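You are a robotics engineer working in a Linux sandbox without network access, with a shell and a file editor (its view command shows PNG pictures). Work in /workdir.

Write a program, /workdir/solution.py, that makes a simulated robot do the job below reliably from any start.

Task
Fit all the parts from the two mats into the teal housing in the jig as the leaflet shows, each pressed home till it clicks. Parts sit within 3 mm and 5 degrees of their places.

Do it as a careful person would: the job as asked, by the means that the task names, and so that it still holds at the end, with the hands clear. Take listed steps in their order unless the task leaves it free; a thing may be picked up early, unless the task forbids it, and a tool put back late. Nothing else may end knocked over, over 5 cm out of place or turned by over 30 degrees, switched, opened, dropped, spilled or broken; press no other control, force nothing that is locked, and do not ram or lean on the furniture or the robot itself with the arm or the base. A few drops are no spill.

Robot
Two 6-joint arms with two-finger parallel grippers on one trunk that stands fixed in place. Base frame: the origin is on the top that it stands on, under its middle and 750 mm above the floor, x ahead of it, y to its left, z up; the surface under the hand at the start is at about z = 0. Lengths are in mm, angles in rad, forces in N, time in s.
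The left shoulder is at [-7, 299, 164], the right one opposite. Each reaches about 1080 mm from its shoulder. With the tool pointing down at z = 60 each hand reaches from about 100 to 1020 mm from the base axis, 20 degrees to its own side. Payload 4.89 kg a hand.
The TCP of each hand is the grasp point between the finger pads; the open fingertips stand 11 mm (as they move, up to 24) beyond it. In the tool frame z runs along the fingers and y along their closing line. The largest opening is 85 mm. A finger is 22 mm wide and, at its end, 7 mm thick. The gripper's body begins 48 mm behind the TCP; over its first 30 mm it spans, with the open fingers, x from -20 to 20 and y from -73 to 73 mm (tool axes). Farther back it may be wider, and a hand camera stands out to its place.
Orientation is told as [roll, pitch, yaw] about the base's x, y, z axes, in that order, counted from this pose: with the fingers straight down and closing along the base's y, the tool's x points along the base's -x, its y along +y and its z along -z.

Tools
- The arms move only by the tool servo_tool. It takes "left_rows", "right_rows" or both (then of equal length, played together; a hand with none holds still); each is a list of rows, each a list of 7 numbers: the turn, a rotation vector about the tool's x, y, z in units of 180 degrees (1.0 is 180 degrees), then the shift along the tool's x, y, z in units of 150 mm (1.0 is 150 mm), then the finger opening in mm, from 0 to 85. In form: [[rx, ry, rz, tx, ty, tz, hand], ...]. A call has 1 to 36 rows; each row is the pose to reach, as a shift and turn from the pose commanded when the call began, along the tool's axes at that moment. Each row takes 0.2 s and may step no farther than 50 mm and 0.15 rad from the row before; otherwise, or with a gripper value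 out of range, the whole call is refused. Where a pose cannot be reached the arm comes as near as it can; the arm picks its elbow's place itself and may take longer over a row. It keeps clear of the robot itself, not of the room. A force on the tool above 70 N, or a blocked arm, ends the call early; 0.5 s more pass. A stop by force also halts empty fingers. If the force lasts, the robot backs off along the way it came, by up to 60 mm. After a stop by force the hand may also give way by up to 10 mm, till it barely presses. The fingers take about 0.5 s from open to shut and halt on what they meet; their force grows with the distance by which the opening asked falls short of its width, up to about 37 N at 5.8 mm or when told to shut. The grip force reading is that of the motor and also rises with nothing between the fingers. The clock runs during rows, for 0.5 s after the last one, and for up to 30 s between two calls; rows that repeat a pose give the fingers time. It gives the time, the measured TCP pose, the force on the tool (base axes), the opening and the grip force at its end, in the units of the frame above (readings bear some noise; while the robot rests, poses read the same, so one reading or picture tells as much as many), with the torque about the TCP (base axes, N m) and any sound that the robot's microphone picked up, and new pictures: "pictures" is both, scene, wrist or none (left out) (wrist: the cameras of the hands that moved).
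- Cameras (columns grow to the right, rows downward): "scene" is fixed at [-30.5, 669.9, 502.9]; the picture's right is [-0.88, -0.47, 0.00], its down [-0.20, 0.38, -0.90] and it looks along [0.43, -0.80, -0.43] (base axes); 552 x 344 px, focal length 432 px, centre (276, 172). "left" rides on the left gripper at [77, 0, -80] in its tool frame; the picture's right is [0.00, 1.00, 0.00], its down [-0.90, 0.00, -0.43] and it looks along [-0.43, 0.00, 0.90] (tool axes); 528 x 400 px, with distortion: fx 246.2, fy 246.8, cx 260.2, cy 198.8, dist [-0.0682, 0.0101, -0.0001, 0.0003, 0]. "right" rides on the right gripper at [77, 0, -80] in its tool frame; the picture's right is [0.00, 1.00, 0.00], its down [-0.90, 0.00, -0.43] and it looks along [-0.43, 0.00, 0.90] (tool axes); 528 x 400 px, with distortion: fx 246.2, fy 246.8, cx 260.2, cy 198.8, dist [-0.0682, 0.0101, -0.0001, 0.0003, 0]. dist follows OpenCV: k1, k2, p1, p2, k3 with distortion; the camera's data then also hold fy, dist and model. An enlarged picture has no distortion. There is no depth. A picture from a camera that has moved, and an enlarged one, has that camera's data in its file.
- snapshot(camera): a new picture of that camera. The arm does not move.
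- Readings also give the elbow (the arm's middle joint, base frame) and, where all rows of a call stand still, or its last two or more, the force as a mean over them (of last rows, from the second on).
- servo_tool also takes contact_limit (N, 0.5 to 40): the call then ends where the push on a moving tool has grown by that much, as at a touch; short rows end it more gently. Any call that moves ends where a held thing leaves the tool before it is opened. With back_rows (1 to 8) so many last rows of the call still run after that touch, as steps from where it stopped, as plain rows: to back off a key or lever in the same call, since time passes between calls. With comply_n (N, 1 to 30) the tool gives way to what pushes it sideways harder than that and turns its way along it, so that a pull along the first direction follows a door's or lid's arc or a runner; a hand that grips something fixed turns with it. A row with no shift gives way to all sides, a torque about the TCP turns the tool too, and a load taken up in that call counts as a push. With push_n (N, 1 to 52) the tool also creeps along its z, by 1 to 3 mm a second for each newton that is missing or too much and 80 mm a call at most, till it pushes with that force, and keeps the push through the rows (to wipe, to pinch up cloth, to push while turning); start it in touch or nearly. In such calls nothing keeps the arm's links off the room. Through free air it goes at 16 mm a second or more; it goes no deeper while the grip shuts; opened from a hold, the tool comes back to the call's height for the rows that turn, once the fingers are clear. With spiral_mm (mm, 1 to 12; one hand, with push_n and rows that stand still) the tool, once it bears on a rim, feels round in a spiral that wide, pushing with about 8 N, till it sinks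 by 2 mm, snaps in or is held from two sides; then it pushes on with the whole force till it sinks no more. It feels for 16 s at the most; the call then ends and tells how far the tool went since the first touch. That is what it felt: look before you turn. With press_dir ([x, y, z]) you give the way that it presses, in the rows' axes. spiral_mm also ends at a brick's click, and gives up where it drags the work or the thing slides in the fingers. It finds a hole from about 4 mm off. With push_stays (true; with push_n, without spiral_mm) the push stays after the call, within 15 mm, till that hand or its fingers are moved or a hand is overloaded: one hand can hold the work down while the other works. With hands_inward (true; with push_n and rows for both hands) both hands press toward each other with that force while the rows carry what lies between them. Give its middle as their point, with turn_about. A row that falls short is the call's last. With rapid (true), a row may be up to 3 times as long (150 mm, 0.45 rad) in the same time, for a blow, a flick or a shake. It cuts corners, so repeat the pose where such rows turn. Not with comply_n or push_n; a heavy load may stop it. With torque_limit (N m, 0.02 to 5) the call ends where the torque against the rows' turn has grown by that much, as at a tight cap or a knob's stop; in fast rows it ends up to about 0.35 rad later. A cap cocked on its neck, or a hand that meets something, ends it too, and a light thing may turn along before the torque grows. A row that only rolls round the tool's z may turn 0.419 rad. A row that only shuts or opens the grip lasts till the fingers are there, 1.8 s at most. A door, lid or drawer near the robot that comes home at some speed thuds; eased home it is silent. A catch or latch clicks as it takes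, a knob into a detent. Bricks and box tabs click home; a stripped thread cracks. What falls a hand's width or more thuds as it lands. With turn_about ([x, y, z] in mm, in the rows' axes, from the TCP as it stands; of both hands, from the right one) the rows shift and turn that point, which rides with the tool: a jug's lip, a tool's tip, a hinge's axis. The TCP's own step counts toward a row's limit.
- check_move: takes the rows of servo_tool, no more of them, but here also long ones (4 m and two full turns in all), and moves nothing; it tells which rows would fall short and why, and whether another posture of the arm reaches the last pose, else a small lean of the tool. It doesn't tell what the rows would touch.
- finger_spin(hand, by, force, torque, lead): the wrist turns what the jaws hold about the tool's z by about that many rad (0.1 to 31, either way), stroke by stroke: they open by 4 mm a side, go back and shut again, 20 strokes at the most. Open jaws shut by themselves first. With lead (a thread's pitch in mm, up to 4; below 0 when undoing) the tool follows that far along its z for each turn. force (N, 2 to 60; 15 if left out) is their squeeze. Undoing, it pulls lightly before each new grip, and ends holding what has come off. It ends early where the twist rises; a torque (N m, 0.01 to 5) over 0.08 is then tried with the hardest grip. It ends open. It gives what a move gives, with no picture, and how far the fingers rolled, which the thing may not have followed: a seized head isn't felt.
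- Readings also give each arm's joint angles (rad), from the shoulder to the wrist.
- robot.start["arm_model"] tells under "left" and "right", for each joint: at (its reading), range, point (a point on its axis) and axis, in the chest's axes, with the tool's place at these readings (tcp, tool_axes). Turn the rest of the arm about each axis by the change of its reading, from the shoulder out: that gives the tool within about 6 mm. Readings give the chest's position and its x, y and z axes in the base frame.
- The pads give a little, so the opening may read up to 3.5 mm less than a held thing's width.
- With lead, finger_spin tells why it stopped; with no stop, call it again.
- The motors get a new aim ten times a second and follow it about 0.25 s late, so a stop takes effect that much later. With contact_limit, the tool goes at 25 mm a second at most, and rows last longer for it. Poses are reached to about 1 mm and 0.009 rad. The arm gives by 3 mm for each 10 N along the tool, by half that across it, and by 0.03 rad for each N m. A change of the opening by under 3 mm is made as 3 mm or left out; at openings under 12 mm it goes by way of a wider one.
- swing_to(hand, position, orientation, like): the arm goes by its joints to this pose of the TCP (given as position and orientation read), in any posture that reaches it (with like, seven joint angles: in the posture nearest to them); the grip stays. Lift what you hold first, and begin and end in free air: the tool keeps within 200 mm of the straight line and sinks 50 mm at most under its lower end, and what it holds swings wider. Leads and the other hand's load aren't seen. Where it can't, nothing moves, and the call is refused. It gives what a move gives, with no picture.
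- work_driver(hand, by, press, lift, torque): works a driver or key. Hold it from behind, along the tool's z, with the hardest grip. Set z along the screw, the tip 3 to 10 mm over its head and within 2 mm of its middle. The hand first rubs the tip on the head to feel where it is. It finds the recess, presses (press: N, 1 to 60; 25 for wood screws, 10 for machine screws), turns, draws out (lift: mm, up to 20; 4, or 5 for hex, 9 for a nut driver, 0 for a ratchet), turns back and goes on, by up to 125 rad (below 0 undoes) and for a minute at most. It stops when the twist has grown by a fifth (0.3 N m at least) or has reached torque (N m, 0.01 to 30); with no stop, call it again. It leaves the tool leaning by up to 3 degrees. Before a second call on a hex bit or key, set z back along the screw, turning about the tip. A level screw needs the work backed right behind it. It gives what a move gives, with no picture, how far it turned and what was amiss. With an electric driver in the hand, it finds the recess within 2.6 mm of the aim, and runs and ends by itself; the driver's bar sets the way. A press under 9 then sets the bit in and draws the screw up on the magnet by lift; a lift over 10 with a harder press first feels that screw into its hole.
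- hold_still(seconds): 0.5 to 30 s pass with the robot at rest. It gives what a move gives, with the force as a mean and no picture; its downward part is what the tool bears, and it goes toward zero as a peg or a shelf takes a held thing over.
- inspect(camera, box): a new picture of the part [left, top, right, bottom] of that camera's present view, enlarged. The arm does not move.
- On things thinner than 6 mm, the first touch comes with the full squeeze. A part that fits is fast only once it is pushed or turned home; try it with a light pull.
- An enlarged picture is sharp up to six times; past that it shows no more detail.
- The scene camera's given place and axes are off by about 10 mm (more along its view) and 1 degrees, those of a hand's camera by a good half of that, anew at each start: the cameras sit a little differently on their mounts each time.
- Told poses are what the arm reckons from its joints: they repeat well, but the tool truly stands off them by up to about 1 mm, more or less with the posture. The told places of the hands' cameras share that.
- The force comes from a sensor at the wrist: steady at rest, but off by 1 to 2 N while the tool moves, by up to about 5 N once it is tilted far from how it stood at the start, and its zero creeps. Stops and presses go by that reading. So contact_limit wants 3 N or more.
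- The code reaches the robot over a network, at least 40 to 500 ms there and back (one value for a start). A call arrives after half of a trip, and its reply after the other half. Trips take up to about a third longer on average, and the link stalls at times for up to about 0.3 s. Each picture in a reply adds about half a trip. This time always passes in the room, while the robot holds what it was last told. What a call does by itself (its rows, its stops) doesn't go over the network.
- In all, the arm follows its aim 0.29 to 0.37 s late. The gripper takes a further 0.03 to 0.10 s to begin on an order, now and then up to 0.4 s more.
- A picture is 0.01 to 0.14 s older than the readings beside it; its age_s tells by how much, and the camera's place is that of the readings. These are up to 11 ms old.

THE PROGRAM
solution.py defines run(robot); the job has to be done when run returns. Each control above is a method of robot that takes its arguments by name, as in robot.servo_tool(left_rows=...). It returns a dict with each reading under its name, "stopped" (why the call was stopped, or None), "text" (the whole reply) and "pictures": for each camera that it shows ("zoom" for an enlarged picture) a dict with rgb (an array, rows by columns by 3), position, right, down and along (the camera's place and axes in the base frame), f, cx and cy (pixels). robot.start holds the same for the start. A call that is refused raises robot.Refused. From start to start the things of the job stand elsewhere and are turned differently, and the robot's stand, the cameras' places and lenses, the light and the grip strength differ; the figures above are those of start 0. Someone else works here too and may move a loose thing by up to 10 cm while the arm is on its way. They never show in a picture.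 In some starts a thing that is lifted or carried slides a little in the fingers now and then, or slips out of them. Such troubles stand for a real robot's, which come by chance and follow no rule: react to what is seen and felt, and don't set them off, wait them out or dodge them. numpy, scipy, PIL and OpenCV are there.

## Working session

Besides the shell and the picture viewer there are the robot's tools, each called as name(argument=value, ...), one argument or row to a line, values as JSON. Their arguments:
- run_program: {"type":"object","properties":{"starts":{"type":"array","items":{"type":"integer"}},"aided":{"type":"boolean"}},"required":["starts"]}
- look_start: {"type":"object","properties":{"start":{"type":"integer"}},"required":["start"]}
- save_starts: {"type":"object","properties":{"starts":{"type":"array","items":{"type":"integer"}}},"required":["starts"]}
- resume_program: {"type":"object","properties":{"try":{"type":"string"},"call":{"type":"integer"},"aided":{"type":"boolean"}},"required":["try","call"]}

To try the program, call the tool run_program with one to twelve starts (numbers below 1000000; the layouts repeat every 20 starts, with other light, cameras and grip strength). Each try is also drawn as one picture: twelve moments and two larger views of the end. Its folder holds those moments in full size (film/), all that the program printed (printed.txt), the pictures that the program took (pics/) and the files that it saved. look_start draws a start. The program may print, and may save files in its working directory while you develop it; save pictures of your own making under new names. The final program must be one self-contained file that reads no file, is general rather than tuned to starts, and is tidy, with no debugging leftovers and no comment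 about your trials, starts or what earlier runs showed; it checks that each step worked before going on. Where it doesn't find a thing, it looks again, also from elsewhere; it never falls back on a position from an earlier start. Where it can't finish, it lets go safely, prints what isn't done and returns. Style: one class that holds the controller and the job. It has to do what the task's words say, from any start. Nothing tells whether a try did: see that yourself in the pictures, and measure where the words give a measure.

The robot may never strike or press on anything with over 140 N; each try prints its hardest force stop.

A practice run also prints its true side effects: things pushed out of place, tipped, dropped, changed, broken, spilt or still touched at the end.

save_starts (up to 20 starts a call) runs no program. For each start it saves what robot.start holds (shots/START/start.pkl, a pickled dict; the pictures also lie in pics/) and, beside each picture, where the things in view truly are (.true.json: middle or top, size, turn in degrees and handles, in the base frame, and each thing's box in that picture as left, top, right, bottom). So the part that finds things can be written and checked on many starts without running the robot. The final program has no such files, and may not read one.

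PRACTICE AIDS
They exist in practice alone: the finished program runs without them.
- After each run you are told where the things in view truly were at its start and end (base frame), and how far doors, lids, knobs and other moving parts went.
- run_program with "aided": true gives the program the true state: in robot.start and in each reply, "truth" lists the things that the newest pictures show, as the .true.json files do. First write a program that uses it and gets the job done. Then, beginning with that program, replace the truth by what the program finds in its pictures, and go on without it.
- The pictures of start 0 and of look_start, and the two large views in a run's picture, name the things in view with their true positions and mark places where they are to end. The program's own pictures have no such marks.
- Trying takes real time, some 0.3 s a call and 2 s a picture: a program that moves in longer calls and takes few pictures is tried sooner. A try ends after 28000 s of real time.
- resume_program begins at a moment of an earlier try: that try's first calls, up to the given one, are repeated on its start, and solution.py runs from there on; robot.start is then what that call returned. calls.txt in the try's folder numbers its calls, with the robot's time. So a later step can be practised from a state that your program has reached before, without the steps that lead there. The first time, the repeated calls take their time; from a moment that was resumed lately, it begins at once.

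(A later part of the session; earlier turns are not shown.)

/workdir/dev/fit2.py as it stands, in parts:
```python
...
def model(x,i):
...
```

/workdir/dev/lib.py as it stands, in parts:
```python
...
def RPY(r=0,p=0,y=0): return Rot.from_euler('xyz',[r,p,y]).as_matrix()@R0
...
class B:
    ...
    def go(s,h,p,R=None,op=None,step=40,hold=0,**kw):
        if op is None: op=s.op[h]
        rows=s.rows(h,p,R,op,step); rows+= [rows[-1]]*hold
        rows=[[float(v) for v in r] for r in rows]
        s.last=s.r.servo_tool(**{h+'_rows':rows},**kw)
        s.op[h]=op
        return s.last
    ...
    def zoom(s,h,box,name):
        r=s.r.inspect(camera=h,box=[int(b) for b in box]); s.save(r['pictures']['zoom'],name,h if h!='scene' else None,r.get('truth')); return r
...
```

View /workdir/dev/a.png

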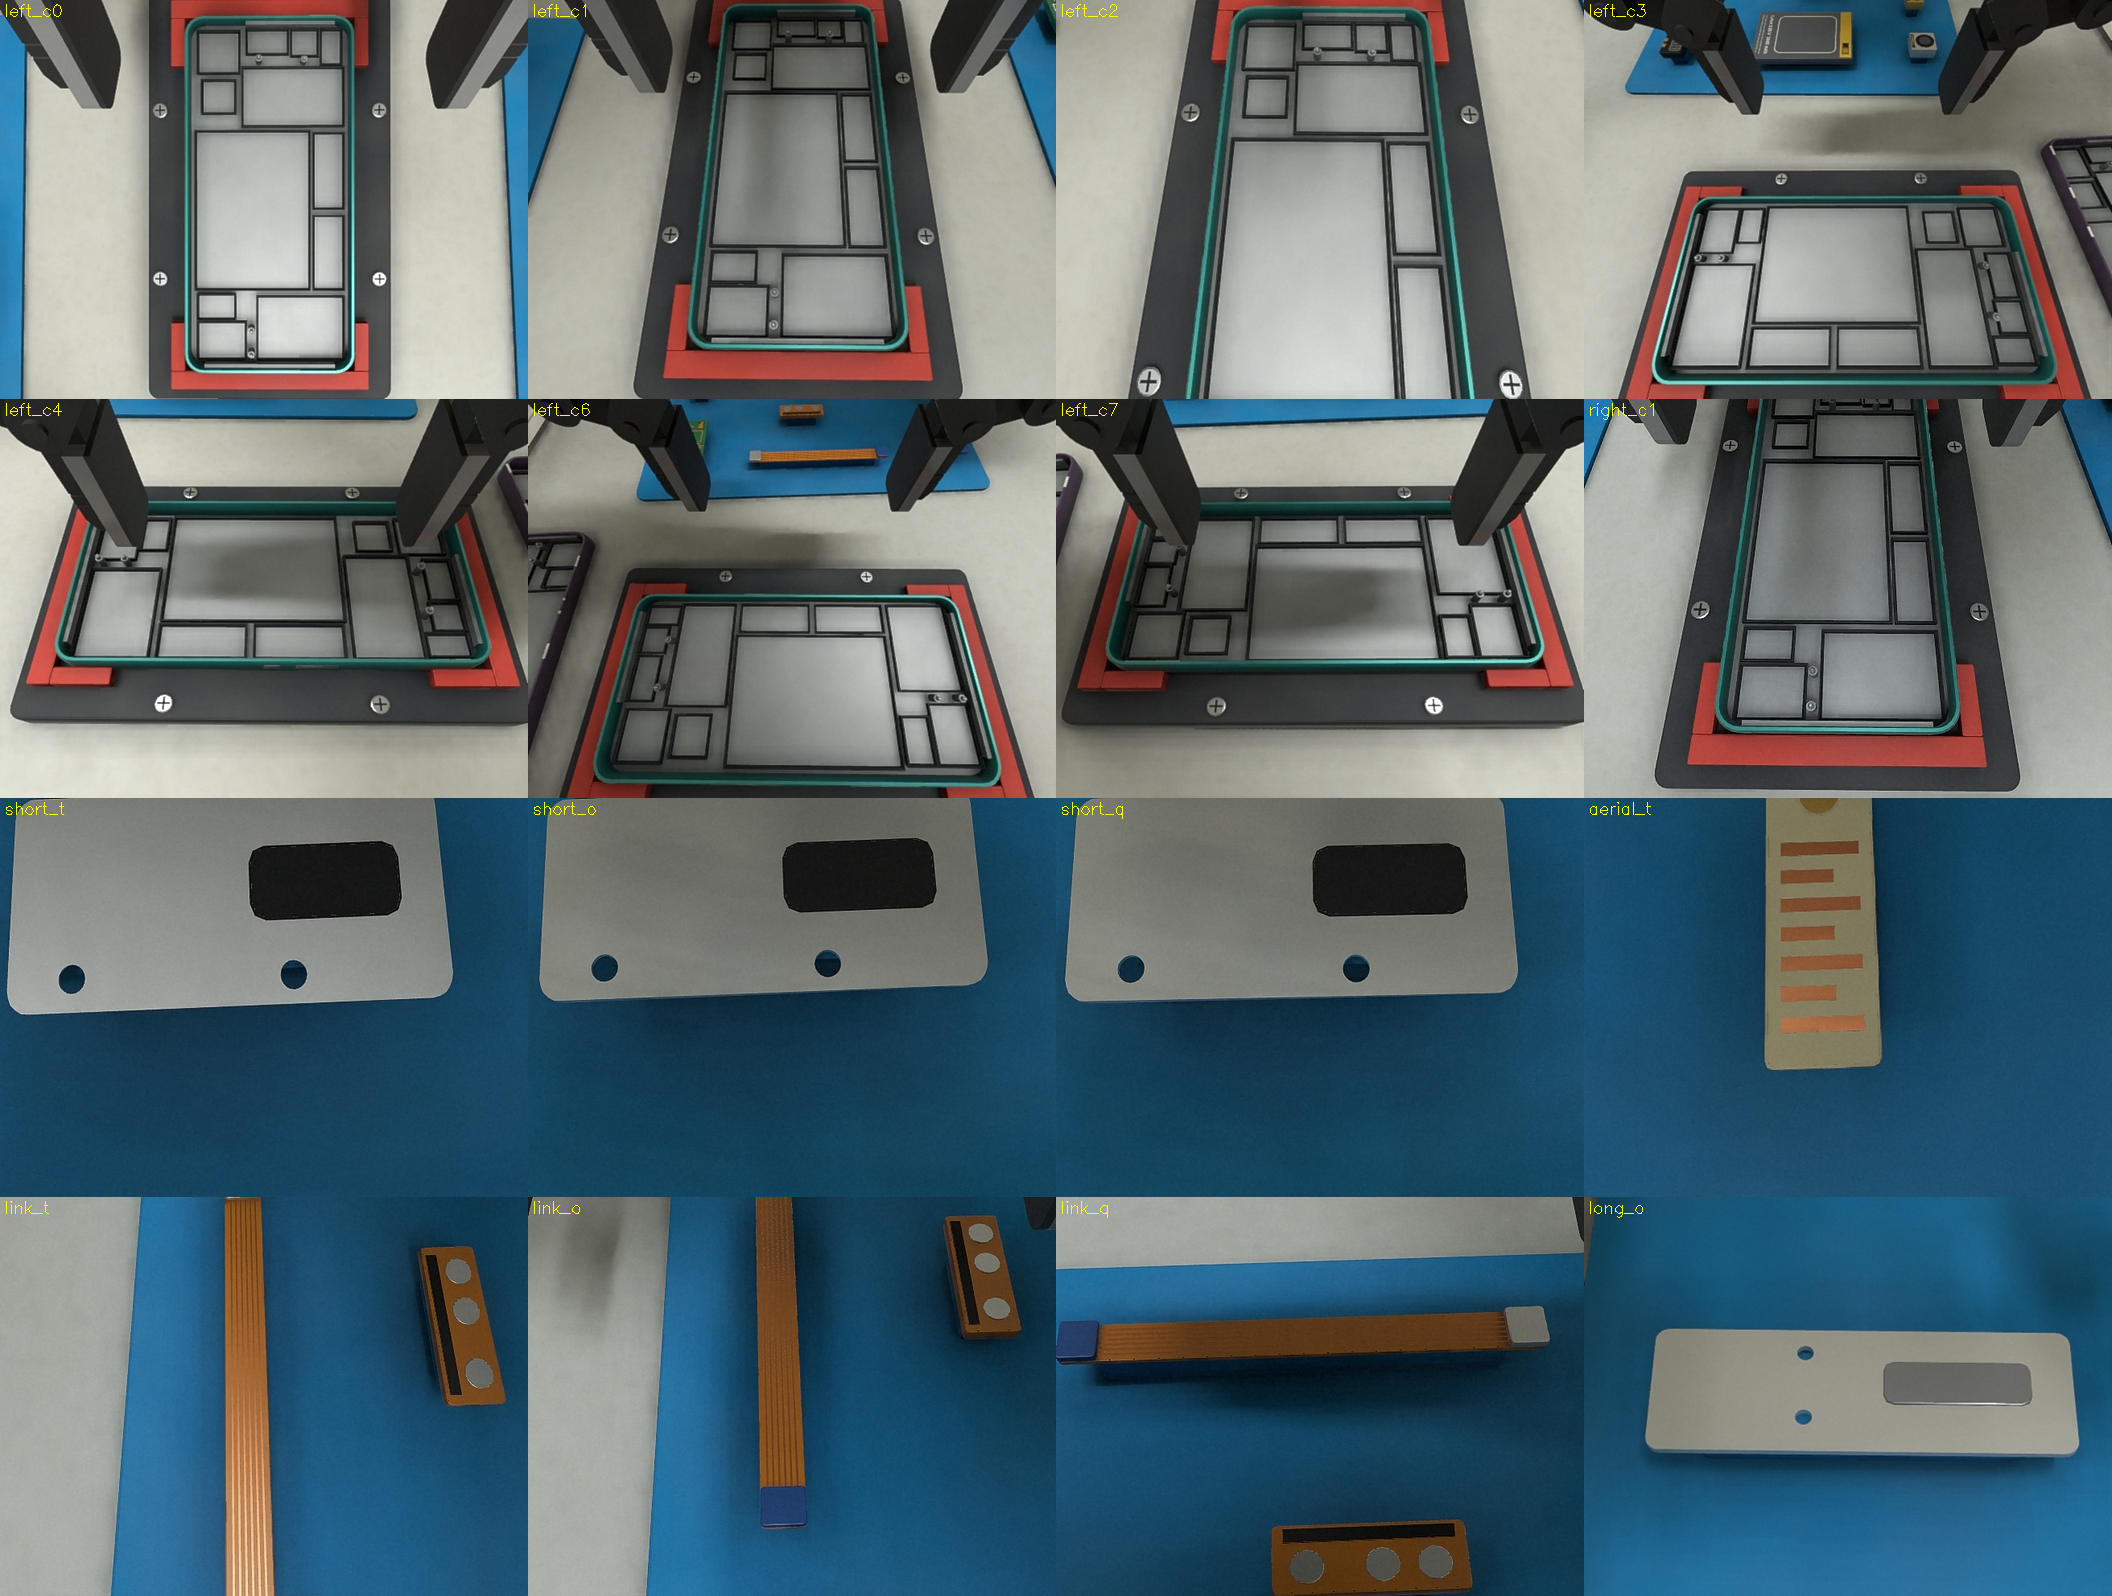

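```bash
cd /workdir; mkdir -p src; cat > src/20_vision.py <<'E'
    # ---------------------------------------------------------------- geometry

    @staticmethod
    def pose(position=(0, 0, 0), turn=(0, 0, 0)):
        """A 4 x 4 pose from a position and a rotation vector."""
        pose = np.eye(4)
        pose[:3, :3] = cv2.Rodrigues(np.array(turn, float))[0]
        pose[:3, 3] = position
        return pose

    @staticmethod
    def carry(pose, points):
        return np.asarray(points, float) @ pose[:3, :3].T + pose[:3, 3]

    @staticmethod
    def turn_of(pose):
        return Rotation.from_matrix(pose[:3, :3]).as_rotvec()

    @staticmethod
    def heading(pose):
        return np.arctan2(pose[1, 0], pose[0, 0])

    @staticmethod
    def lean(pose):
        return np.arccos(min(1.0, abs(pose[2, 2])))

    @staticmethod
    def corners(size, margin=0.0):
        return np.array([[a * (size[0] / 2 + margin), b * (size[1] / 2 + margin), 0]
                         for a in (-1, 1) for b in (-1, 1)])

    # ------------------------------------------------------------- edge models

    @staticmethod
    def rim(shape, step, levels=(0, 0), weight=1.0):
        """Edge samples of a rounded rectangle (x, y, length, width, corner radius).

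        A row holds x, y, the edge's height when its side is hidden and when it faces the
        camera, the outward normal, the colour step going outward (zero: any) and a weight.
        """
        centre, size, corner = np.array(shape[:2]), np.array(shape[2:4]), shape[4]
        if 2 * corner >= size.max():
            angles = np.linspace(0, 2 * np.pi, int(np.clip(6 * corner, 9, 29)), endpoint=False)
            normals = np.c_[np.cos(angles), np.sin(angles)]
            points = corner * normals
        else:
            points, normals = [], []
            for normal in np.array([[1, 0], [0, 1], [-1, 0], [0, -1]]):
                along = np.abs(normal[::-1])
                span = size @ along / 2 - corner - 0.35
                for place in np.linspace(-span, span, int(np.clip(3 * span ** 0.5, 1, 12))):
                    points.append(normal * size / 2 + along * place * (span > 0.5))
                    normals.append(normal)
        step = np.array(step, float) / max(np.linalg.norm(step), 1)
        return np.array([[*(centre + point), *levels, *normal, *step, weight]
                         for point, normal in zip(points, normals)])

    def mark_edges(self, colour, marks):
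        """Edge samples of flat marks, each drawn over the ones before it."""
        edges = []
        for index, (*shape, name, level) in enumerate(marks):
            below = colour
            for x, y, length, width, _, other, _ in marks[:index]:
                if (2 * abs(shape[0] - x) + shape[2] < length + 0.1
                        and 2 * abs(shape[1] - y) + shape[3] < width + 0.1):
                    below = other
            step = np.subtract(COLOURS[below], COLOURS[name]) if name else (0, 0, 0)
            edges.append(self.rim(shape, step, (level, level)))
        return np.vstack(edges)

    def part_edges(self, part):
        length, width, height = part.size
        sides = self.rim((0, 0, length, width, part.corner), (0, 0, 0),
                         (-part.bevel, part.bevel - height), 0.4 if part.bevel else 1.0)
        return np.vstack([sides, self.mark_edges(part.colour, part.marks)])

    def pocket_edges(self, part):
        edges = self.rim((*part.place[:2], *np.add(part.size[:2], POCKET_PLAY), 1.2),
                         (1, 1, 1), (RIB_TOP, 0))
        edges[:, 4:6] *= -1
        edges[:, 6:9] = 3 ** -0.5
        return edges

    # ------------------------------------------------------------------ vision

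    def eye(self, view, offset=None):
        """The true camera pose and focal length of a view."""
        offset = self.offsets[view.hand] if offset is None else offset
        return view.camera @ self.pose(offset[:3], offset[3:6]), view.focal * (1 + offset[6])

    def project(self, view, points, offset=None):
        camera, focal = self.eye(view, offset)
        seen = (points - camera[:3, 3]) @ camera[:3, :3]
        return seen[..., :2] / np.maximum(seen[..., 2:], 1) * focal + view.centre

    def visible_rim(self, edges, view, pose):
        """The model points that form the edges in this view, and the camera in the model."""
        camera = self.carry(np.linalg.inv(pose), self.eye(view)[0][:3, 3])
        facing = ((camera[:2] - edges[:, :2]) * edges[:, 4:6]).sum(1) > 0
        return np.c_[edges[:, :2], np.where(facing, edges[:, 3], edges[:, 2])], camera

    def flatten(self, view, plane, half, scale):
        """The view redrawn on a plane, rows along its y, with the mask of what it covers."""
        ticks = np.arange(-half, half + 1) / scale
        x, y = np.meshgrid(ticks, ticks)
        spots = self.project(view, self.carry(plane, np.dstack([x, y, 0 * x]))).astype(np.float32)
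        shrink = view.focal / np.linalg.norm(view.camera[:3, 3] - plane[:3, 3]) / scale
        image = cv2.GaussianBlur(view.image, (0, 0), max(0.3, 0.45 * shrink))
        covered = np.all((spots > 0) & (spots < np.array(image.shape[1::-1]) - 1), axis=2)
        return cv2.remap(image, spots, None, cv2.INTER_LINEAR, None, cv2.BORDER_REPLICATE), covered

    def search(self, edges, view, plane, extent, sweep, count=1):
        """The best (score, pose) pairs for a model shifted and turned within a plane."""
        radius = np.linalg.norm(edges[:, :2], axis=1).max()
        scale = np.clip(45 / radius, 1.0, 2.2 if extent > 50 else 4.0)
        reach, border = int(extent * scale), int(1.15 * radius * scale) + 8
        image, covered = self.flatten(view, plane, reach + border, scale)
        gx, gy = (cv2.Sobel(image, -1, *axis, scale=0.125) for axis in ((1, 0), (0, 1)))
        gain = covered / (np.sqrt((gx ** 2 + gy ** 2).sum(2)) + 4)
        gx, gy = (g * gain[..., None].astype(np.float32) for g in (gx, gy))

        @cache
        def response(sector, *step):
            slope = gx * np.float32(np.cos(sector * np.pi / 8)) \
                + gy * np.float32(np.sin(sector * np.pi / 8))
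            fit = slope @ np.float32(step) if any(step) else np.sqrt((slope ** 2).sum(2))
            return cv2.blur(cv2.dilate(fit * np.abs(fit), np.ones((3, 3))), (3, 3))

        side, found = 2 * reach + 1, []
        steps = int(np.ceil(sweep * radius * scale / 2.5))
        for turn in np.linspace(-sweep, sweep, 2 * steps + 1):
            spin = self.pose(turn=(0, 0, turn))
            points, camera = self.visible_rim(edges, view, plane @ spin)
            points += (points - camera) * points[:, 2:] / (camera[2] - points[:, 2:])
            cells = np.rint(self.carry(spin, points)[:, :2] * scale).astype(int) + border
            sectors = np.rint((np.arctan2(edges[:, 5], edges[:, 4]) + turn) * 8 / np.pi) % 16
            score = np.zeros((side, side), np.float32)
            for (u, v), sector, edge in zip(cells.clip(0, 2 * border), sectors, edges):
                score += response(sector, *edge[6:9].round(1))[v:v + side, u:u + side]
            for _ in range(count):
                _, best, _, cell = cv2.minMaxLoc(score)
                shift = self.pose((*((np.array(cell) - reach) / scale), 0))
                found.append((best / len(edges), plane @ shift @ spin))
                cv2.circle(score, cell, int(6 * scale), -1e3, -1)
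        peaks = []
        for score, pose in sorted(found, key=lambda item: -item[0]):
            if len(peaks) < count and all(np.linalg.norm(pose[:3, 3] - other[:3, 3]) > 5
                                          for _, other in peaks):
                peaks.append((score, pose))
        return peaks

    def match(self, edges, view, pose, reach):
        """Find each edge sample in the picture, within reach pixels of where the pose puts it."""
        points, _ = self.visible_rim(edges, view, pose)
        normals = np.c_[edges[:, 4:6], 0 * edges[:, 0]]
        spots, outside, beside = (self.project(view, self.carry(pose, points + 0.1 * step))
                                  for step in (0, normals, np.cross(normals, (0, 0, 1))))
        along = (beside - spots) / np.linalg.norm(beside - spots, axis=1, keepdims=True)
        across = along[:, ::-1] * (1, -1)
        across *= np.sign(((outside - spots) * across).sum(1, keepdims=True))
        ticks = np.arange(-2 * reach - 2, 2 * reach + 3) / 2
        line = spots[:, None] + ticks[:, None] * across[:, None]
        profile = sum(cv2.remap(view.image, (line + k * along[:, None]).astype(np.float32), None,
                                cv2.INTER_CUBIC) for k in (-1.5, 0, 1.5)) / 3
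        slope = profile[:, 2:] - profile[:, :-2]
        strength = np.where(edges[:, 6:9].any(1)[:, None], (slope * edges[:, None, 6:9]).sum(2),
                            np.linalg.norm(slope, axis=2))
        before, here, after = strength[:, :-2], strength[:, 1:-1], strength[:, 2:]
        merit = here * (here >= before) * (here > after) / (1 + (ticks[2:-2] / reach) ** 2 * 3)
        pick = np.arange(len(edges)), merit.argmax(1)
        bend = np.minimum(before[pick] - 2 * here[pick] + after[pick], -1e-6)
        shift = ticks[2:-2][pick[1]] + 0.25 * (before[pick] - after[pick]) / bend
        shown = np.all((spots > 4) & (spots < np.array(view.image.shape[1::-1]) - 5), axis=1)
        good = shown & (merit[pick] > 0) & (here[pick] > 5)
        return Record(view=view, points=points[good], across=across[good], shown=shown, good=good,
                      spots=(spots + shift[:, None] * across)[good], shift=shift,
                      weights=(edges[:, 9] * np.minimum(1, here[pick] / 20))[good] / PIXEL_NOISE)

    def misfit(self, match, pose, offset=None, size=1.0):
        spots = self.project(match.view, self.carry(pose, match.points * size), offset)
        return ((spots - match.spots) * match.across).sum(1) * match.weights

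    def refine(self, edges, views, pose, spread, expected=None):
        """Fit a pose to the edges in the views; gives it and the share of edges that agree.

        The spread tells how far, in the model's own axes, it may differ from the expected pose.
        """
        expected = pose if expected is None else expected
        radius = np.linalg.norm(edges[:, :2], axis=1).mean()
        spread = np.r_[spread, 0.0005 + 0.015 / radius]
        change = np.linalg.inv(expected) @ pose
        state = np.r_[change[:3, 3], self.turn_of(change), 0] / spread

        def unpack(state):
            change = state * spread
            return expected @ self.pose(change[:3], change[3:6]), None, 1 + change[6]

        for reach in (5, 3, 2):
            matches = [self.match(edges, view, pose, reach) for view in views]
            state = least_squares(
                lambda s: np.concatenate([self.misfit(m, *unpack(s)) for m in matches] + [s]),
                state, loss='soft_l1' if reach == 5 else 'cauchy', x_scale='jac', max_nfev=25).x
            pose = unpack(state)[0]
        matches = [self.match(edges, view, pose, 2) for view in views]
        return pose, min((m.good & (np.abs(m.shift) < 1)).sum() / max(m.shown.sum(), 0.6 * len(edges))
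                         for m in matches)
E
cat > src/00_head.py <<'E'
from functools import cache
from types import SimpleNamespace as Record

import cv2
import numpy as np
from scipy.optimize import least_squares
from scipy.spatial.transform import Rotation

PIXEL_NOISE = 0.3
POCKET_PLAY = 0.6
RIB_TOP = 1.4
COLOURS = {}


class Assembler:
E
cat > dev/v.py <<'E'
import sys,pickle,time,json,glob,os
src=''.join(open(f).read() for f in sorted(glob.glob('/workdir/src/[0-9]*.py')))
exec(compile(src,'sol','exec'))
np.set_printoptions(precision=2,suppress=True,linewidth=170)
A=Assembler.__new__(Assembler); A.offsets={'left':np.zeros(7),'right':np.zeros(7)}
def mkview(d,hand):
    cam=np.eye(4); cam[:3,:3]=Rotation.from_matrix(np.array([d['right'],d['down'],d['along']]).T).as_matrix(); cam[:3,3]=d['position']
    return Record(hand=hand,camera=cam,focal=d['f'],centre=np.array([d['cx'],d['cy']],float),image=cv2.GaussianBlur(d['rgb'].astype(np.float32),(0,0),.7),rgb=d['rgb'])
def load(p,hand): return mkview(pickle.load(open(p+'.pkl','rb')),hand)
def overlay(view,edges,pose):
    im=view.rgb[...,::-1].copy(); m=A.match(edges,view,pose,2)
    uv=A.project(view,A.carry(pose,A.visible_rim(edges,view,pose)[0]))
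    for p,g in zip(uv,m.good&(np.abs(m.shift)<1)):
        if np.abs(p).max()<2000: cv2.circle(im,(int(p[0]*16),int(p[1]*16)),24,(0,255,0) if g else (255,0,255),-1,cv2.LINE_AA,4)
    return im[::-1,::-1].copy()
def sheet(ims,cols,path='/workdir/dev/a.png'):
    H=max(i.shape[0] for i in ims);W=max(i.shape[1] for i in ims)
    ims=[np.pad(i,((0,H-i.shape[0]),(0,W-i.shape[1]),(0,0))) for i in ims]
    while len(ims)%cols: ims.append(ims[0]*0)
    cv2.imwrite(path,np.vstack([np.hstack(ims[i:i+cols]) for i in range(0,len(ims),cols)]))
E
cat > dev/cal1.py <<'E'
exec(open('dev/v.py').read())
PK={'main':(67,24,18,18),'wide':(46,24,14,14),'ear':(72,1,10,18),'selfie':(71.5,-16.5,11,11),'jack':(69.5,-29,15,8),'mainboard':(46,-11,26,46),'battery':(-7.5,8,73,52),'side':(11,-27.75,34,12.5),'aerial':(-27.5,-27.75,33,12.5),'buzzer':(-53,25,10,16),'loud':(-69,22.5,16,21),'charge':(-63,-14.5,28,39)}
E=np.vstack([A.pocket_edges(Record(place=v[:2],size=v[2:])) for v in PK.values()]); print(len(E))
ims=[];out={}
for h in('left','right'):
    M=[]
    for i in(0,1,2,3,4,6,7):
        v=load(f'runs/011_start0/{h}_c{i}',h); t=time.time()
        s,P=max((A.search(E[::2],v,A.pose((307,-70,12+dz)),25,.04)[0] for dz in np.arange(-15,16,3)),key=lambda r:r[0])
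        P2,q=A.refine(E,[v],P,[5,5,5,.03,.03,.03]); P2,q=A.refine(E,[v],P2,[5,5,5,.03,.03,.03])
        print(h,i,round(s,2),P[:3,3],P2[:3,3],A.turn_of(P2)*1000,round(q,2),round(time.time()-t,2))
        M.append(A.match(E,v,P2,2)); ims.append(overlay(v,E,P2))
    for free in (0,1):
        def res(x):
            r=[]
            for k,m in enumerate(M):
                v=m.view; c0=v.centre.copy(); v.centre=c0+x[13:15]*free
                r.append(A.misfit(m,A.pose(x[7:10]+x[15+3*k:18+3*k],x[10:13]),x[:7])); v.centre=c0
            return np.concatenate(r+[x[15:]/.1*3,x[13:15]*.01])
        x=np.r_[np.zeros(7),307,-70,12,np.zeros(5+3*len(M))]
        x=least_squares(res,x,x_scale='jac').x
        o=least_squares(res,x,loss='soft_l1',x_scale='jac'); x=o.x
        print(h,'med px',np.median(np.abs(o.fun))*.3,'cal',x[:3],x[3:7]*1000,'H',x[7:10],x[10:13]*1000,'pix',x[13:15]); print(x[15:].reshape(-1,3).T)
        if not free: out[h]=x
pickle.dump(out,open('dev/cal0.pkl','wb'))
sheet([ims[i] for i in(0,1,3,4,8,13)],3)
E
python3 dev/cal1.py
```

```text
392
left 0 0.94 [309. -74.   6.] [308.28 -73.71   6.4 ] [-6.82 -0.44 -1.87] 1.0 0.38
left 1 0.87 [311. -74.   6.] [310.49 -73.49   7.2 ] [-5.84 -1.29 -4.77] 1.0 0.31
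left 2 0.66 [311. -73.   6.] [310.43 -73.13   7.27] [-6.6  -0.71 -4.98] 1.0 0.31
left 3 0.92 [310. -67.   9.] [309.66 -66.53   7.17] [ 3.8  -4.07 -4.77] 0.99 0.31
left 4 0.85 [310. -67.   9.] [310.15 -66.48   7.5 ] [ 1.82 -4.65 -4.93] 0.93 0.32
left 6 0.9 [304. -74.   9.] [303.93 -73.59   7.4 ] [-2.3   7.46 -4.38] 0.99 0.31
left 7 0.83 [304. -74.   6.] [303.7  -73.51   7.51] [-2.4   6.77 -4.63] 0.92 0.31
left med px 0.07340237326532076 cal [ 2.19 -1.13 -6.02] [ 1.21  6.89 -1.29  4.01] H [306.89 -70.06  11.71] [-0.15  1.39 -0.59] pix [-0. -0.]
[[-0.01  0.05 -0.   -0.22 -0.   -0.02  0.12]
 [-0.   -0.07 -0.03 -0.02  0.05  0.03  0.02]
 [-0.11 -0.17  0.   -0.04  0.04  0.2   0.05]]
left med px 0.07126180155871831 cal [ 2.1  -1.19 -5.82] [ 2.37  6.89 -1.67  1.82] H [306.87 -70.06  11.87] [-0.2   1.41 -0.15] pix [-0.23 -0.61]
[[-0.    0.02 -0.04 -0.19  0.02 -0.    0.15]
 [ 0.01 -0.06 -0.06  0.01  0.02 -0.    0.05]
 [-0.02 -0.14  0.   -0.02  0.02  0.22  0.03]]
right 0 0.87 [320. -67.  18.] [319.29 -67.35  18.73] [-0.62 -5.59 -7.3 ] 1.0 0.31
right 1 0.75 [316. -67.  21.] [314.71 -67.46  22.76] [ 2.04 -4.82 -7.03] 1.0 0.32
right 2 0.57 [316. -67.  21.] [314.81 -66.53  22.67] [ 3.24 -3.99 -6.64] 0.96 0.31
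right 3 0.88 [304. -62.  24.] [304.65 -62.03  22.66] [ 5.27  2.96 -6.83] 0.99 0.3
right 4 0.84 [305. -63.  24.] [305.11 -62.01  23.07] [ 4.2   2.32 -7.31] 0.95 0.32
right 6 0.94 [310. -77.  24.] [309.97 -76.86  22.57] [-3.28 -1.46 -6.55] 0.99 0.32
right 7 0.83 [309. -77.  24.] [309.4  -77.11  23.14] [-3.89 -1.72 -6.46] 0.96 0.33
right med px 0.07833399039868245 cal [ -2.47 -11.34   6.92] [ 3.32  1.15 -7.5   4.64] H [307.27 -69.43  11.02] [0.26 0.65 0.45] pix [ 0. -0.]
[[-0.01 -0.05  0.12  0.02 -0.01 -0.   -0.  ]
 [ 0.02 -0.13  0.14 -0.03  0.01  0.07 -0.33]
 [-0.07 -0.22  0.01  0.02  0.06 -0.02  0.08]]
right med px 0.07450294213207366 cal [ -2.57 -11.39   7.11] [ 5.44  1.08 -7.58  1.09] H [307.26 -69.43  11.36] [0.17 0.7  0.59] pix [-0.26 -1.13]
[[ 0.   -0.13  0.01  0.02  0.    0.   -0.  ]
 [ 0.03 -0.13  0.11  0.02 -0.02  0.01 -0.29]
 [ 0.01 -0.2  -0.    0.04 -0.   -0.01  0.01]]
```

```bash
cd /workdir; cat dev/lib.py > solution.py; cat >> solution.py <<'E'
CAM=np.array([77,0,-80.])
def run(robot):
    b=B(robot)
    AX=np.array([[0,1,0],[-.903,0,-.43],[-.43,0,.903]])
    C=CAM+np.array([-2.5,-11.4,7.1])@AX
    def box(h,pts):
        p,R=b.pose(h); q=(np.array(pts)-p)@R-C
        z=q@[-.43,0,.903]; u=260+246*q[:,1]/z; v=199+246*(q@[-.903,0,-.43])/z
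        return [max(0,u.min()),max(0,v.min()),min(528,u.max()),min(400,v.max())]
    def parts(h,P):
        for n,(x,y,sx,sy) in P.items():
            pts=[[x+a*(sx/2+5),y+c*(sy/2+5),14] for a in(-1,1) for c in(-1,1)]
            for tag,yaw,over,z in (('t',0,.9,60),('o',0,0,60),('q',-np.pi/2,0,60)):
                if n=='link': z=90 if tag!='q' else 60
                R=RPY(0,0,yaw); p=np.array([x,y,0])-(R@CAM)*over; p[2]=z
                if tag=='q':
                    for k in (-.9,-.5,.5,.9): print(n,k,robot.check_move(right_rows=[[0,0,k,0,0,0,85]])['text'])
                b.go(h,p,R,hold=2)
                bx=np.array(box(h,pts)); c=(bx[:2]+bx[2:])/2; w=np.maximum((bx[2:]-bx[:2])/2,[44,33])
                b.zoom(h,[*(c-w),*(c+w)],f'{n}_{tag}')
    b.go('left',[330,330,200],RPY())
    b.go('right',[330,-200,200],RPY())
    parts('right',{'charge':(198,-237,28,39),'short':(208,-318,19,42),'aerial':(306,-312,33,12),'side':(304,-264,34,12),'link':(292,-217,99,9),'mainboard':(388,-229,26,46),'card':(391,-296,16,17),'shield':(393,-350,20,12)})
    b.go('right',[292,-217,70],RPY(0,0,-np.pi/2),hold=2)
    for k,dx in enumerate((45,-45)):
        pts=[[292+dx+a*10,-217+c*10,14] for a in(-1,1) for c in(-1,1)]
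        bx=np.array(box('right',pts)); c=(bx[:2]+bx[2:])/2; w=np.array([44,33]); b.zoom('right',[*(c-w),*(c+w)],f'link_e{k}')
E
```

```text
(no output)
```

run_program(
  starts=[0],
)

```text
start 0: the program ran to its end; ended at 87 s after 85 calls; force stops 0; side effects: none; picture: runs/012_start0/film.png
truly, at the start (base frame, mm): main camera middle [362.0, 87.0, 15.0], turned -91.0 degrees; wide-angle camera middle [362.0, 141.0, 14.0], turned -91.0 degrees; earpiece speaker middle [363.0, 193.0, 14.0], turned -91.0 degrees; selfie camera middle [363.0, 241.0, 14.0], turned -91.0 degrees; headphone socket middle [285.0, 244.0, 14.0], turned -91.0 degrees; mainboard middle [388.0, -229.0, 13.0], turned -88.0 degrees; battery pack middle [274.0, 98.0, 14.0], turned -91.0 degrees; side key module middle [304.0, -264.0, 13.0], turned -88.0 degrees; aerial module middle [306.0, -312.0, 13.0], turned -88.0 degrees; buzzer motor middle [178.0, 145.0, 13.0], turned -91.0 degrees; loudspeaker middle [178.0, 89.0, 14.0], turned -91.0 degrees; charging board middle [198.0, -237.0, 14.0], turned -88.0 degrees; card reader middle [391.0, -296.0, 12.0], turned -88.0 degrees; shield can middle [393.0, -350.0, 12.0], turned -88.0 degrees; charging coil middle [285.0, 182.0, 12.0], turned -91.0 degrees; link board middle [292.0, -217.0, 12.0], turned -88.0 degrees
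truly, at the end (base frame, mm): main camera middle [362.0, 87.0, 15.0], turned -91.0 degrees; wide-angle camera middle [362.0, 141.0, 14.0], turned -91.0 degrees; earpiece speaker middle [363.0, 193.0, 14.0], turned -91.0 degrees; selfie camera middle [363.0, 241.0, 14.0], turned -91.0 degrees; headphone socket middle [285.0, 244.0, 14.0], turned -91.0 degrees; mainboard middle [388.0, -229.0, 13.0], turned -88.0 degrees; battery pack middle [274.0, 98.0, 14.0], turned -91.0 degrees; side key module middle [304.0, -264.0, 13.0], turned -88.0 degrees; aerial module middle [306.0, -312.0, 13.0], turned -88.0 degrees; charging board middle [198.0, -237.0, 14.0], turned -88.0 degrees; card reader middle [391.0, -296.0, 12.0], turned -88.0 degrees; shield can middle [393.0, -350.0, 12.0], turned -88.0 degrees; charging coil middle [285.0, 182.0, 12.0], turned -91.0 degrees; link board middle [292.0, -217.0, 12.0], turned -88.0 degrees; short cover plate middle [208.0, -318.0, 12.0], turned -88.0 degrees; parts mat middle [299.0, -296.0, 6.0], turned -88.0 degrees
charge -0.9 right hand would fall short: row 1 (row 1: the arm would meet the robot's body; short by 0.0 mm and 2.74 rad; another posture of the arm reaches the last pose)
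charge -0.5 right hand would fall short: row 1 (row 1: the arm would meet the robot's body; short by 0.0 mm and 1.484 rad; another posture of the arm reaches the last pose)
charge 0.5 every row is in reach
charge 0.9 right hand would fall short: row 1 (row 1: joint 6 at its end (1 is at the shoulder); short by 2.0 mm and 0.052 rad; another posture of the arm reaches the last pose)
short -0.9 every row is in reach
short -0.5 every row is in reach
short 0.5 right hand would fall short: row 1 (row 1: the arm would meet the robot's body; short by 0.0 mm and 1.553 rad; another posture of the arm reaches the last pose)
short 0.9 right hand would fall short: row 1 (row 1: the arm would meet the robot's body; short by 0.0 mm and 2.81 rad; another posture of the arm reaches the last pose)
aerial -0.9 every row is in reach
aerial -0.5 every row is in reach
aerial 0.5 every row is in reach
aerial 0.9 every row is in reach
side -0.9 every row is in reach
side -0.5 every row is in reach
side 0.5 every row is in reach
side 0.9 every row is in reach
link -0.9 every row is in reach
link -0.5 every row is in reach
link 0.5 every row is in reach
link 0.9 every row is in reach
mainboard -0.9 every row is in reach
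mainboard -0.5 every row is in reach
mainboard 0.5 every row is in reach
mainboard 0.9 every row is in reach
card -0.9 every row is in reach
card -0.5 every row is in reach
card 0.5 every row is in reach
card 0.9 every row is in reach
shield -0.9 every row is in reach
shield -0.5 every row is in reach
shield 0.5 every row is in reach
shield 0.9 every row is in reach
```

```bash
cd /workdir; sed -i "s/centre=np.array(\[d\['cx'\],d\['cy'\]\],float)/centre=np.array([d['cx'],d['cy']],float)-.5/" dev/v.py
sed -i 's/x\[13:15\]\*.01\]/x[13:15]*.01,x[6:7]\/.001*3]/; s/for free in (0,1)/for free in (0,)/' dev/cal1.py; python3 dev/cal1.py | grep med
cat > dev/parts1.py <<'E'
exec(open('dev/v.py').read())
c=pickle.load(open('dev/cal0.pkl','rb')); A.offsets={h:c[h][:7] for h in c}
P={'main':(360.55,87.57,18,18,7),'wide':(361.02,141.47,14,14,6),'ear':(361.33,193.31,10,18,5),'selfie':(361.99,241.15,11,11,5),'jack':(284.15,243.89,15,8,5),'coil':(283.39,182.2,44,40,1.5),'battery':(272.46,98.24,73,52,6),'loud':(176.37,89.75,16,21,5),'buzzer':(177.1,145.35,10,16,4.6),'long':(177.9,223.3,21,62,1),
'charge':(198,-237,28,39,3.3),'short':(208,-318,19,42,1),'aerial':(306,-312,33,12.5,3),'side':(304,-264,34,12.5,3),'link':(292,-217,99,9,1.2),'mainboard':(388,-229,26,46,3.5),'card':(391,-296,16,17,3),'shield':(393,-350,20,12,3)}
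out={};ims=[]
for n,(x,y,sx,sy,h) in P.items():
    hand='left' if y>0 else 'right'; run='runs/011_start0/' if y>0 else 'runs/012_start0/'
    V=[load(run+f'{n}_{t}',hand) for t in 'toq']
    bev=.3 if h>2 else .05
    E=A.rim((0,0,sx,sy,1.5 if n!='coil' else 4.5),(0,0,0),(-bev,bev-h))
    T=A.pose((x,y,11+h),(0,0,-.0113 if y>0 else .042))
    s,T=A.search(E,V[0],T,4,.001)[0]
    T,q=A.refine(E,V[:1],T,[2,2,.01,.001,.001,.03]); T,q=A.refine(E,V,T,[2,2,2,.003,.003,.03]); T,q=A.refine(E,V,T,[2,2,2,.003,.003,.03])
    print(n,T[:3,3],T[2,3]-h,A.turn_of(T)*1000,round(q,2)); out[n]=(T,hand,run)
    R=max(sx,sy)/2+1.5; sc=250/R
    im,_=A.flatten(V[0],T,250,sc); im=np.clip(im,0,255).astype(np.uint8)[...,::-1].transpose(1,0,2)[::-1,::-1].copy()
    st=1 if R<13 else 2 if R<25 else 5
    for k in range(-int(R/st),int(R/st)+1):
        p=int(round(250-k*st*sc)); big=k%2==0
        for a,b in(((p,0),(p,8)),((0,p),(8,p))): cv2.line(im,a,b,(0,255,255),1)
        if big:
            cv2.putText(im,str(k*st),(p-8,20),0,.36,(0,255,255),1); cv2.putText(im,str(k*st),(10,p+4),0,.36,(0,255,255),1)
            for j in range(-int(R/st),int(R/st)+1):
                if j%2==0: cv2.circle(im,(p,int(round(250-j*st*sc))),1,(255,0,255),-1)
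    cv2.putText(im,f'{n} {sc:.2f}px/mm',(300,495),0,.5,(0,255,255),1); ims.append(im)
pickle.dump(out,open('dev/parts1.pkl','wb'))
sheet(ims[:9],3,'dev/a.png'); sheet(ims[9:],3,'dev/b.png')
E
python3 dev/parts1.py
```

```text
left med px 0.07315390522217399 cal [ 2.01 -1.08 -5.73] [ 2.54  6.72 -1.6   0.66] H [306.88 -70.06  11.96] [-0.18  1.45 -0.15] pix [-0.  0.]
right med px 0.07448809640245004 cal [ -2.65 -11.24   7.1 ] [ 4.84  0.98 -7.68  1.44] H [307.27 -69.43  11.32] [0.26 0.74 0.75] pix [0. 0.]
main [360.29  87.32  18.  ] 11.000000000001027 [ -0.   -0.  -12.3] 0.03
wide [360.77 141.22  17.  ] 11.0 [  0.    0.  -10.3] 0.25
ear [361.33 193.06  16.  ] 11.000000000000014 [ -0.   -0.  -12.3] 0.38
selfie [361.79 241.1   16.  ] 10.999881116978473 [-0.01  0.01 -9.64] 0.35
jack [283.9  243.64  16.  ] 11.0 [  0.    0.  -12.3] 0.09
coil [283.34 182.13  12.5 ] 11.000018823787556 [ -0.06   0.07 -11.11] 0.24
battery [272.36  98.05  17.  ] 10.999832967521186 [ -0.03 -12.44 -14.39] 0.25
loud [176.91  89.47  16.  ] 11.0 [  0.    0.  -11.3] 0.1
buzzer [177.1  145.35  15.6 ] 11.000000000001563 [  0.   -0.  -10.3] 0.17
long [177.89 223.05  12.  ] 11.000101041746925 [  0.01   0.08 -13.04] 0.3
charge [ 197.45 -236.     14.3 ] 11.0 [ 0.  0. 42.] 0.32
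short [ 207.5  -318.02   12.  ] 10.999999999999904 [ 0.  0. 42.] 0.0
aerial [ 305.23 -311.65   14.  ] 11.0 [ 0.  0. 43.] 0.32
side [ 303.2  -263.64   14.  ] 11.0 [ 0.  0. 41.] 0.06
link [ 290.96 -216.04   12.2 ] 11.0 [ 0.  0. 43.] 0.75
mainboard [ 387.41 -228.46   14.5 ] 11.0 [ 0.  0. 42.] 0.34
card [ 390.25 -296.03   14.  ] 10.999999999999996 [-0. -0. 43.] 0.0
shield [ 392.74 -349.76   14.  ] 10.999999999999064 [ 0.  0. 43.] 0.46
```

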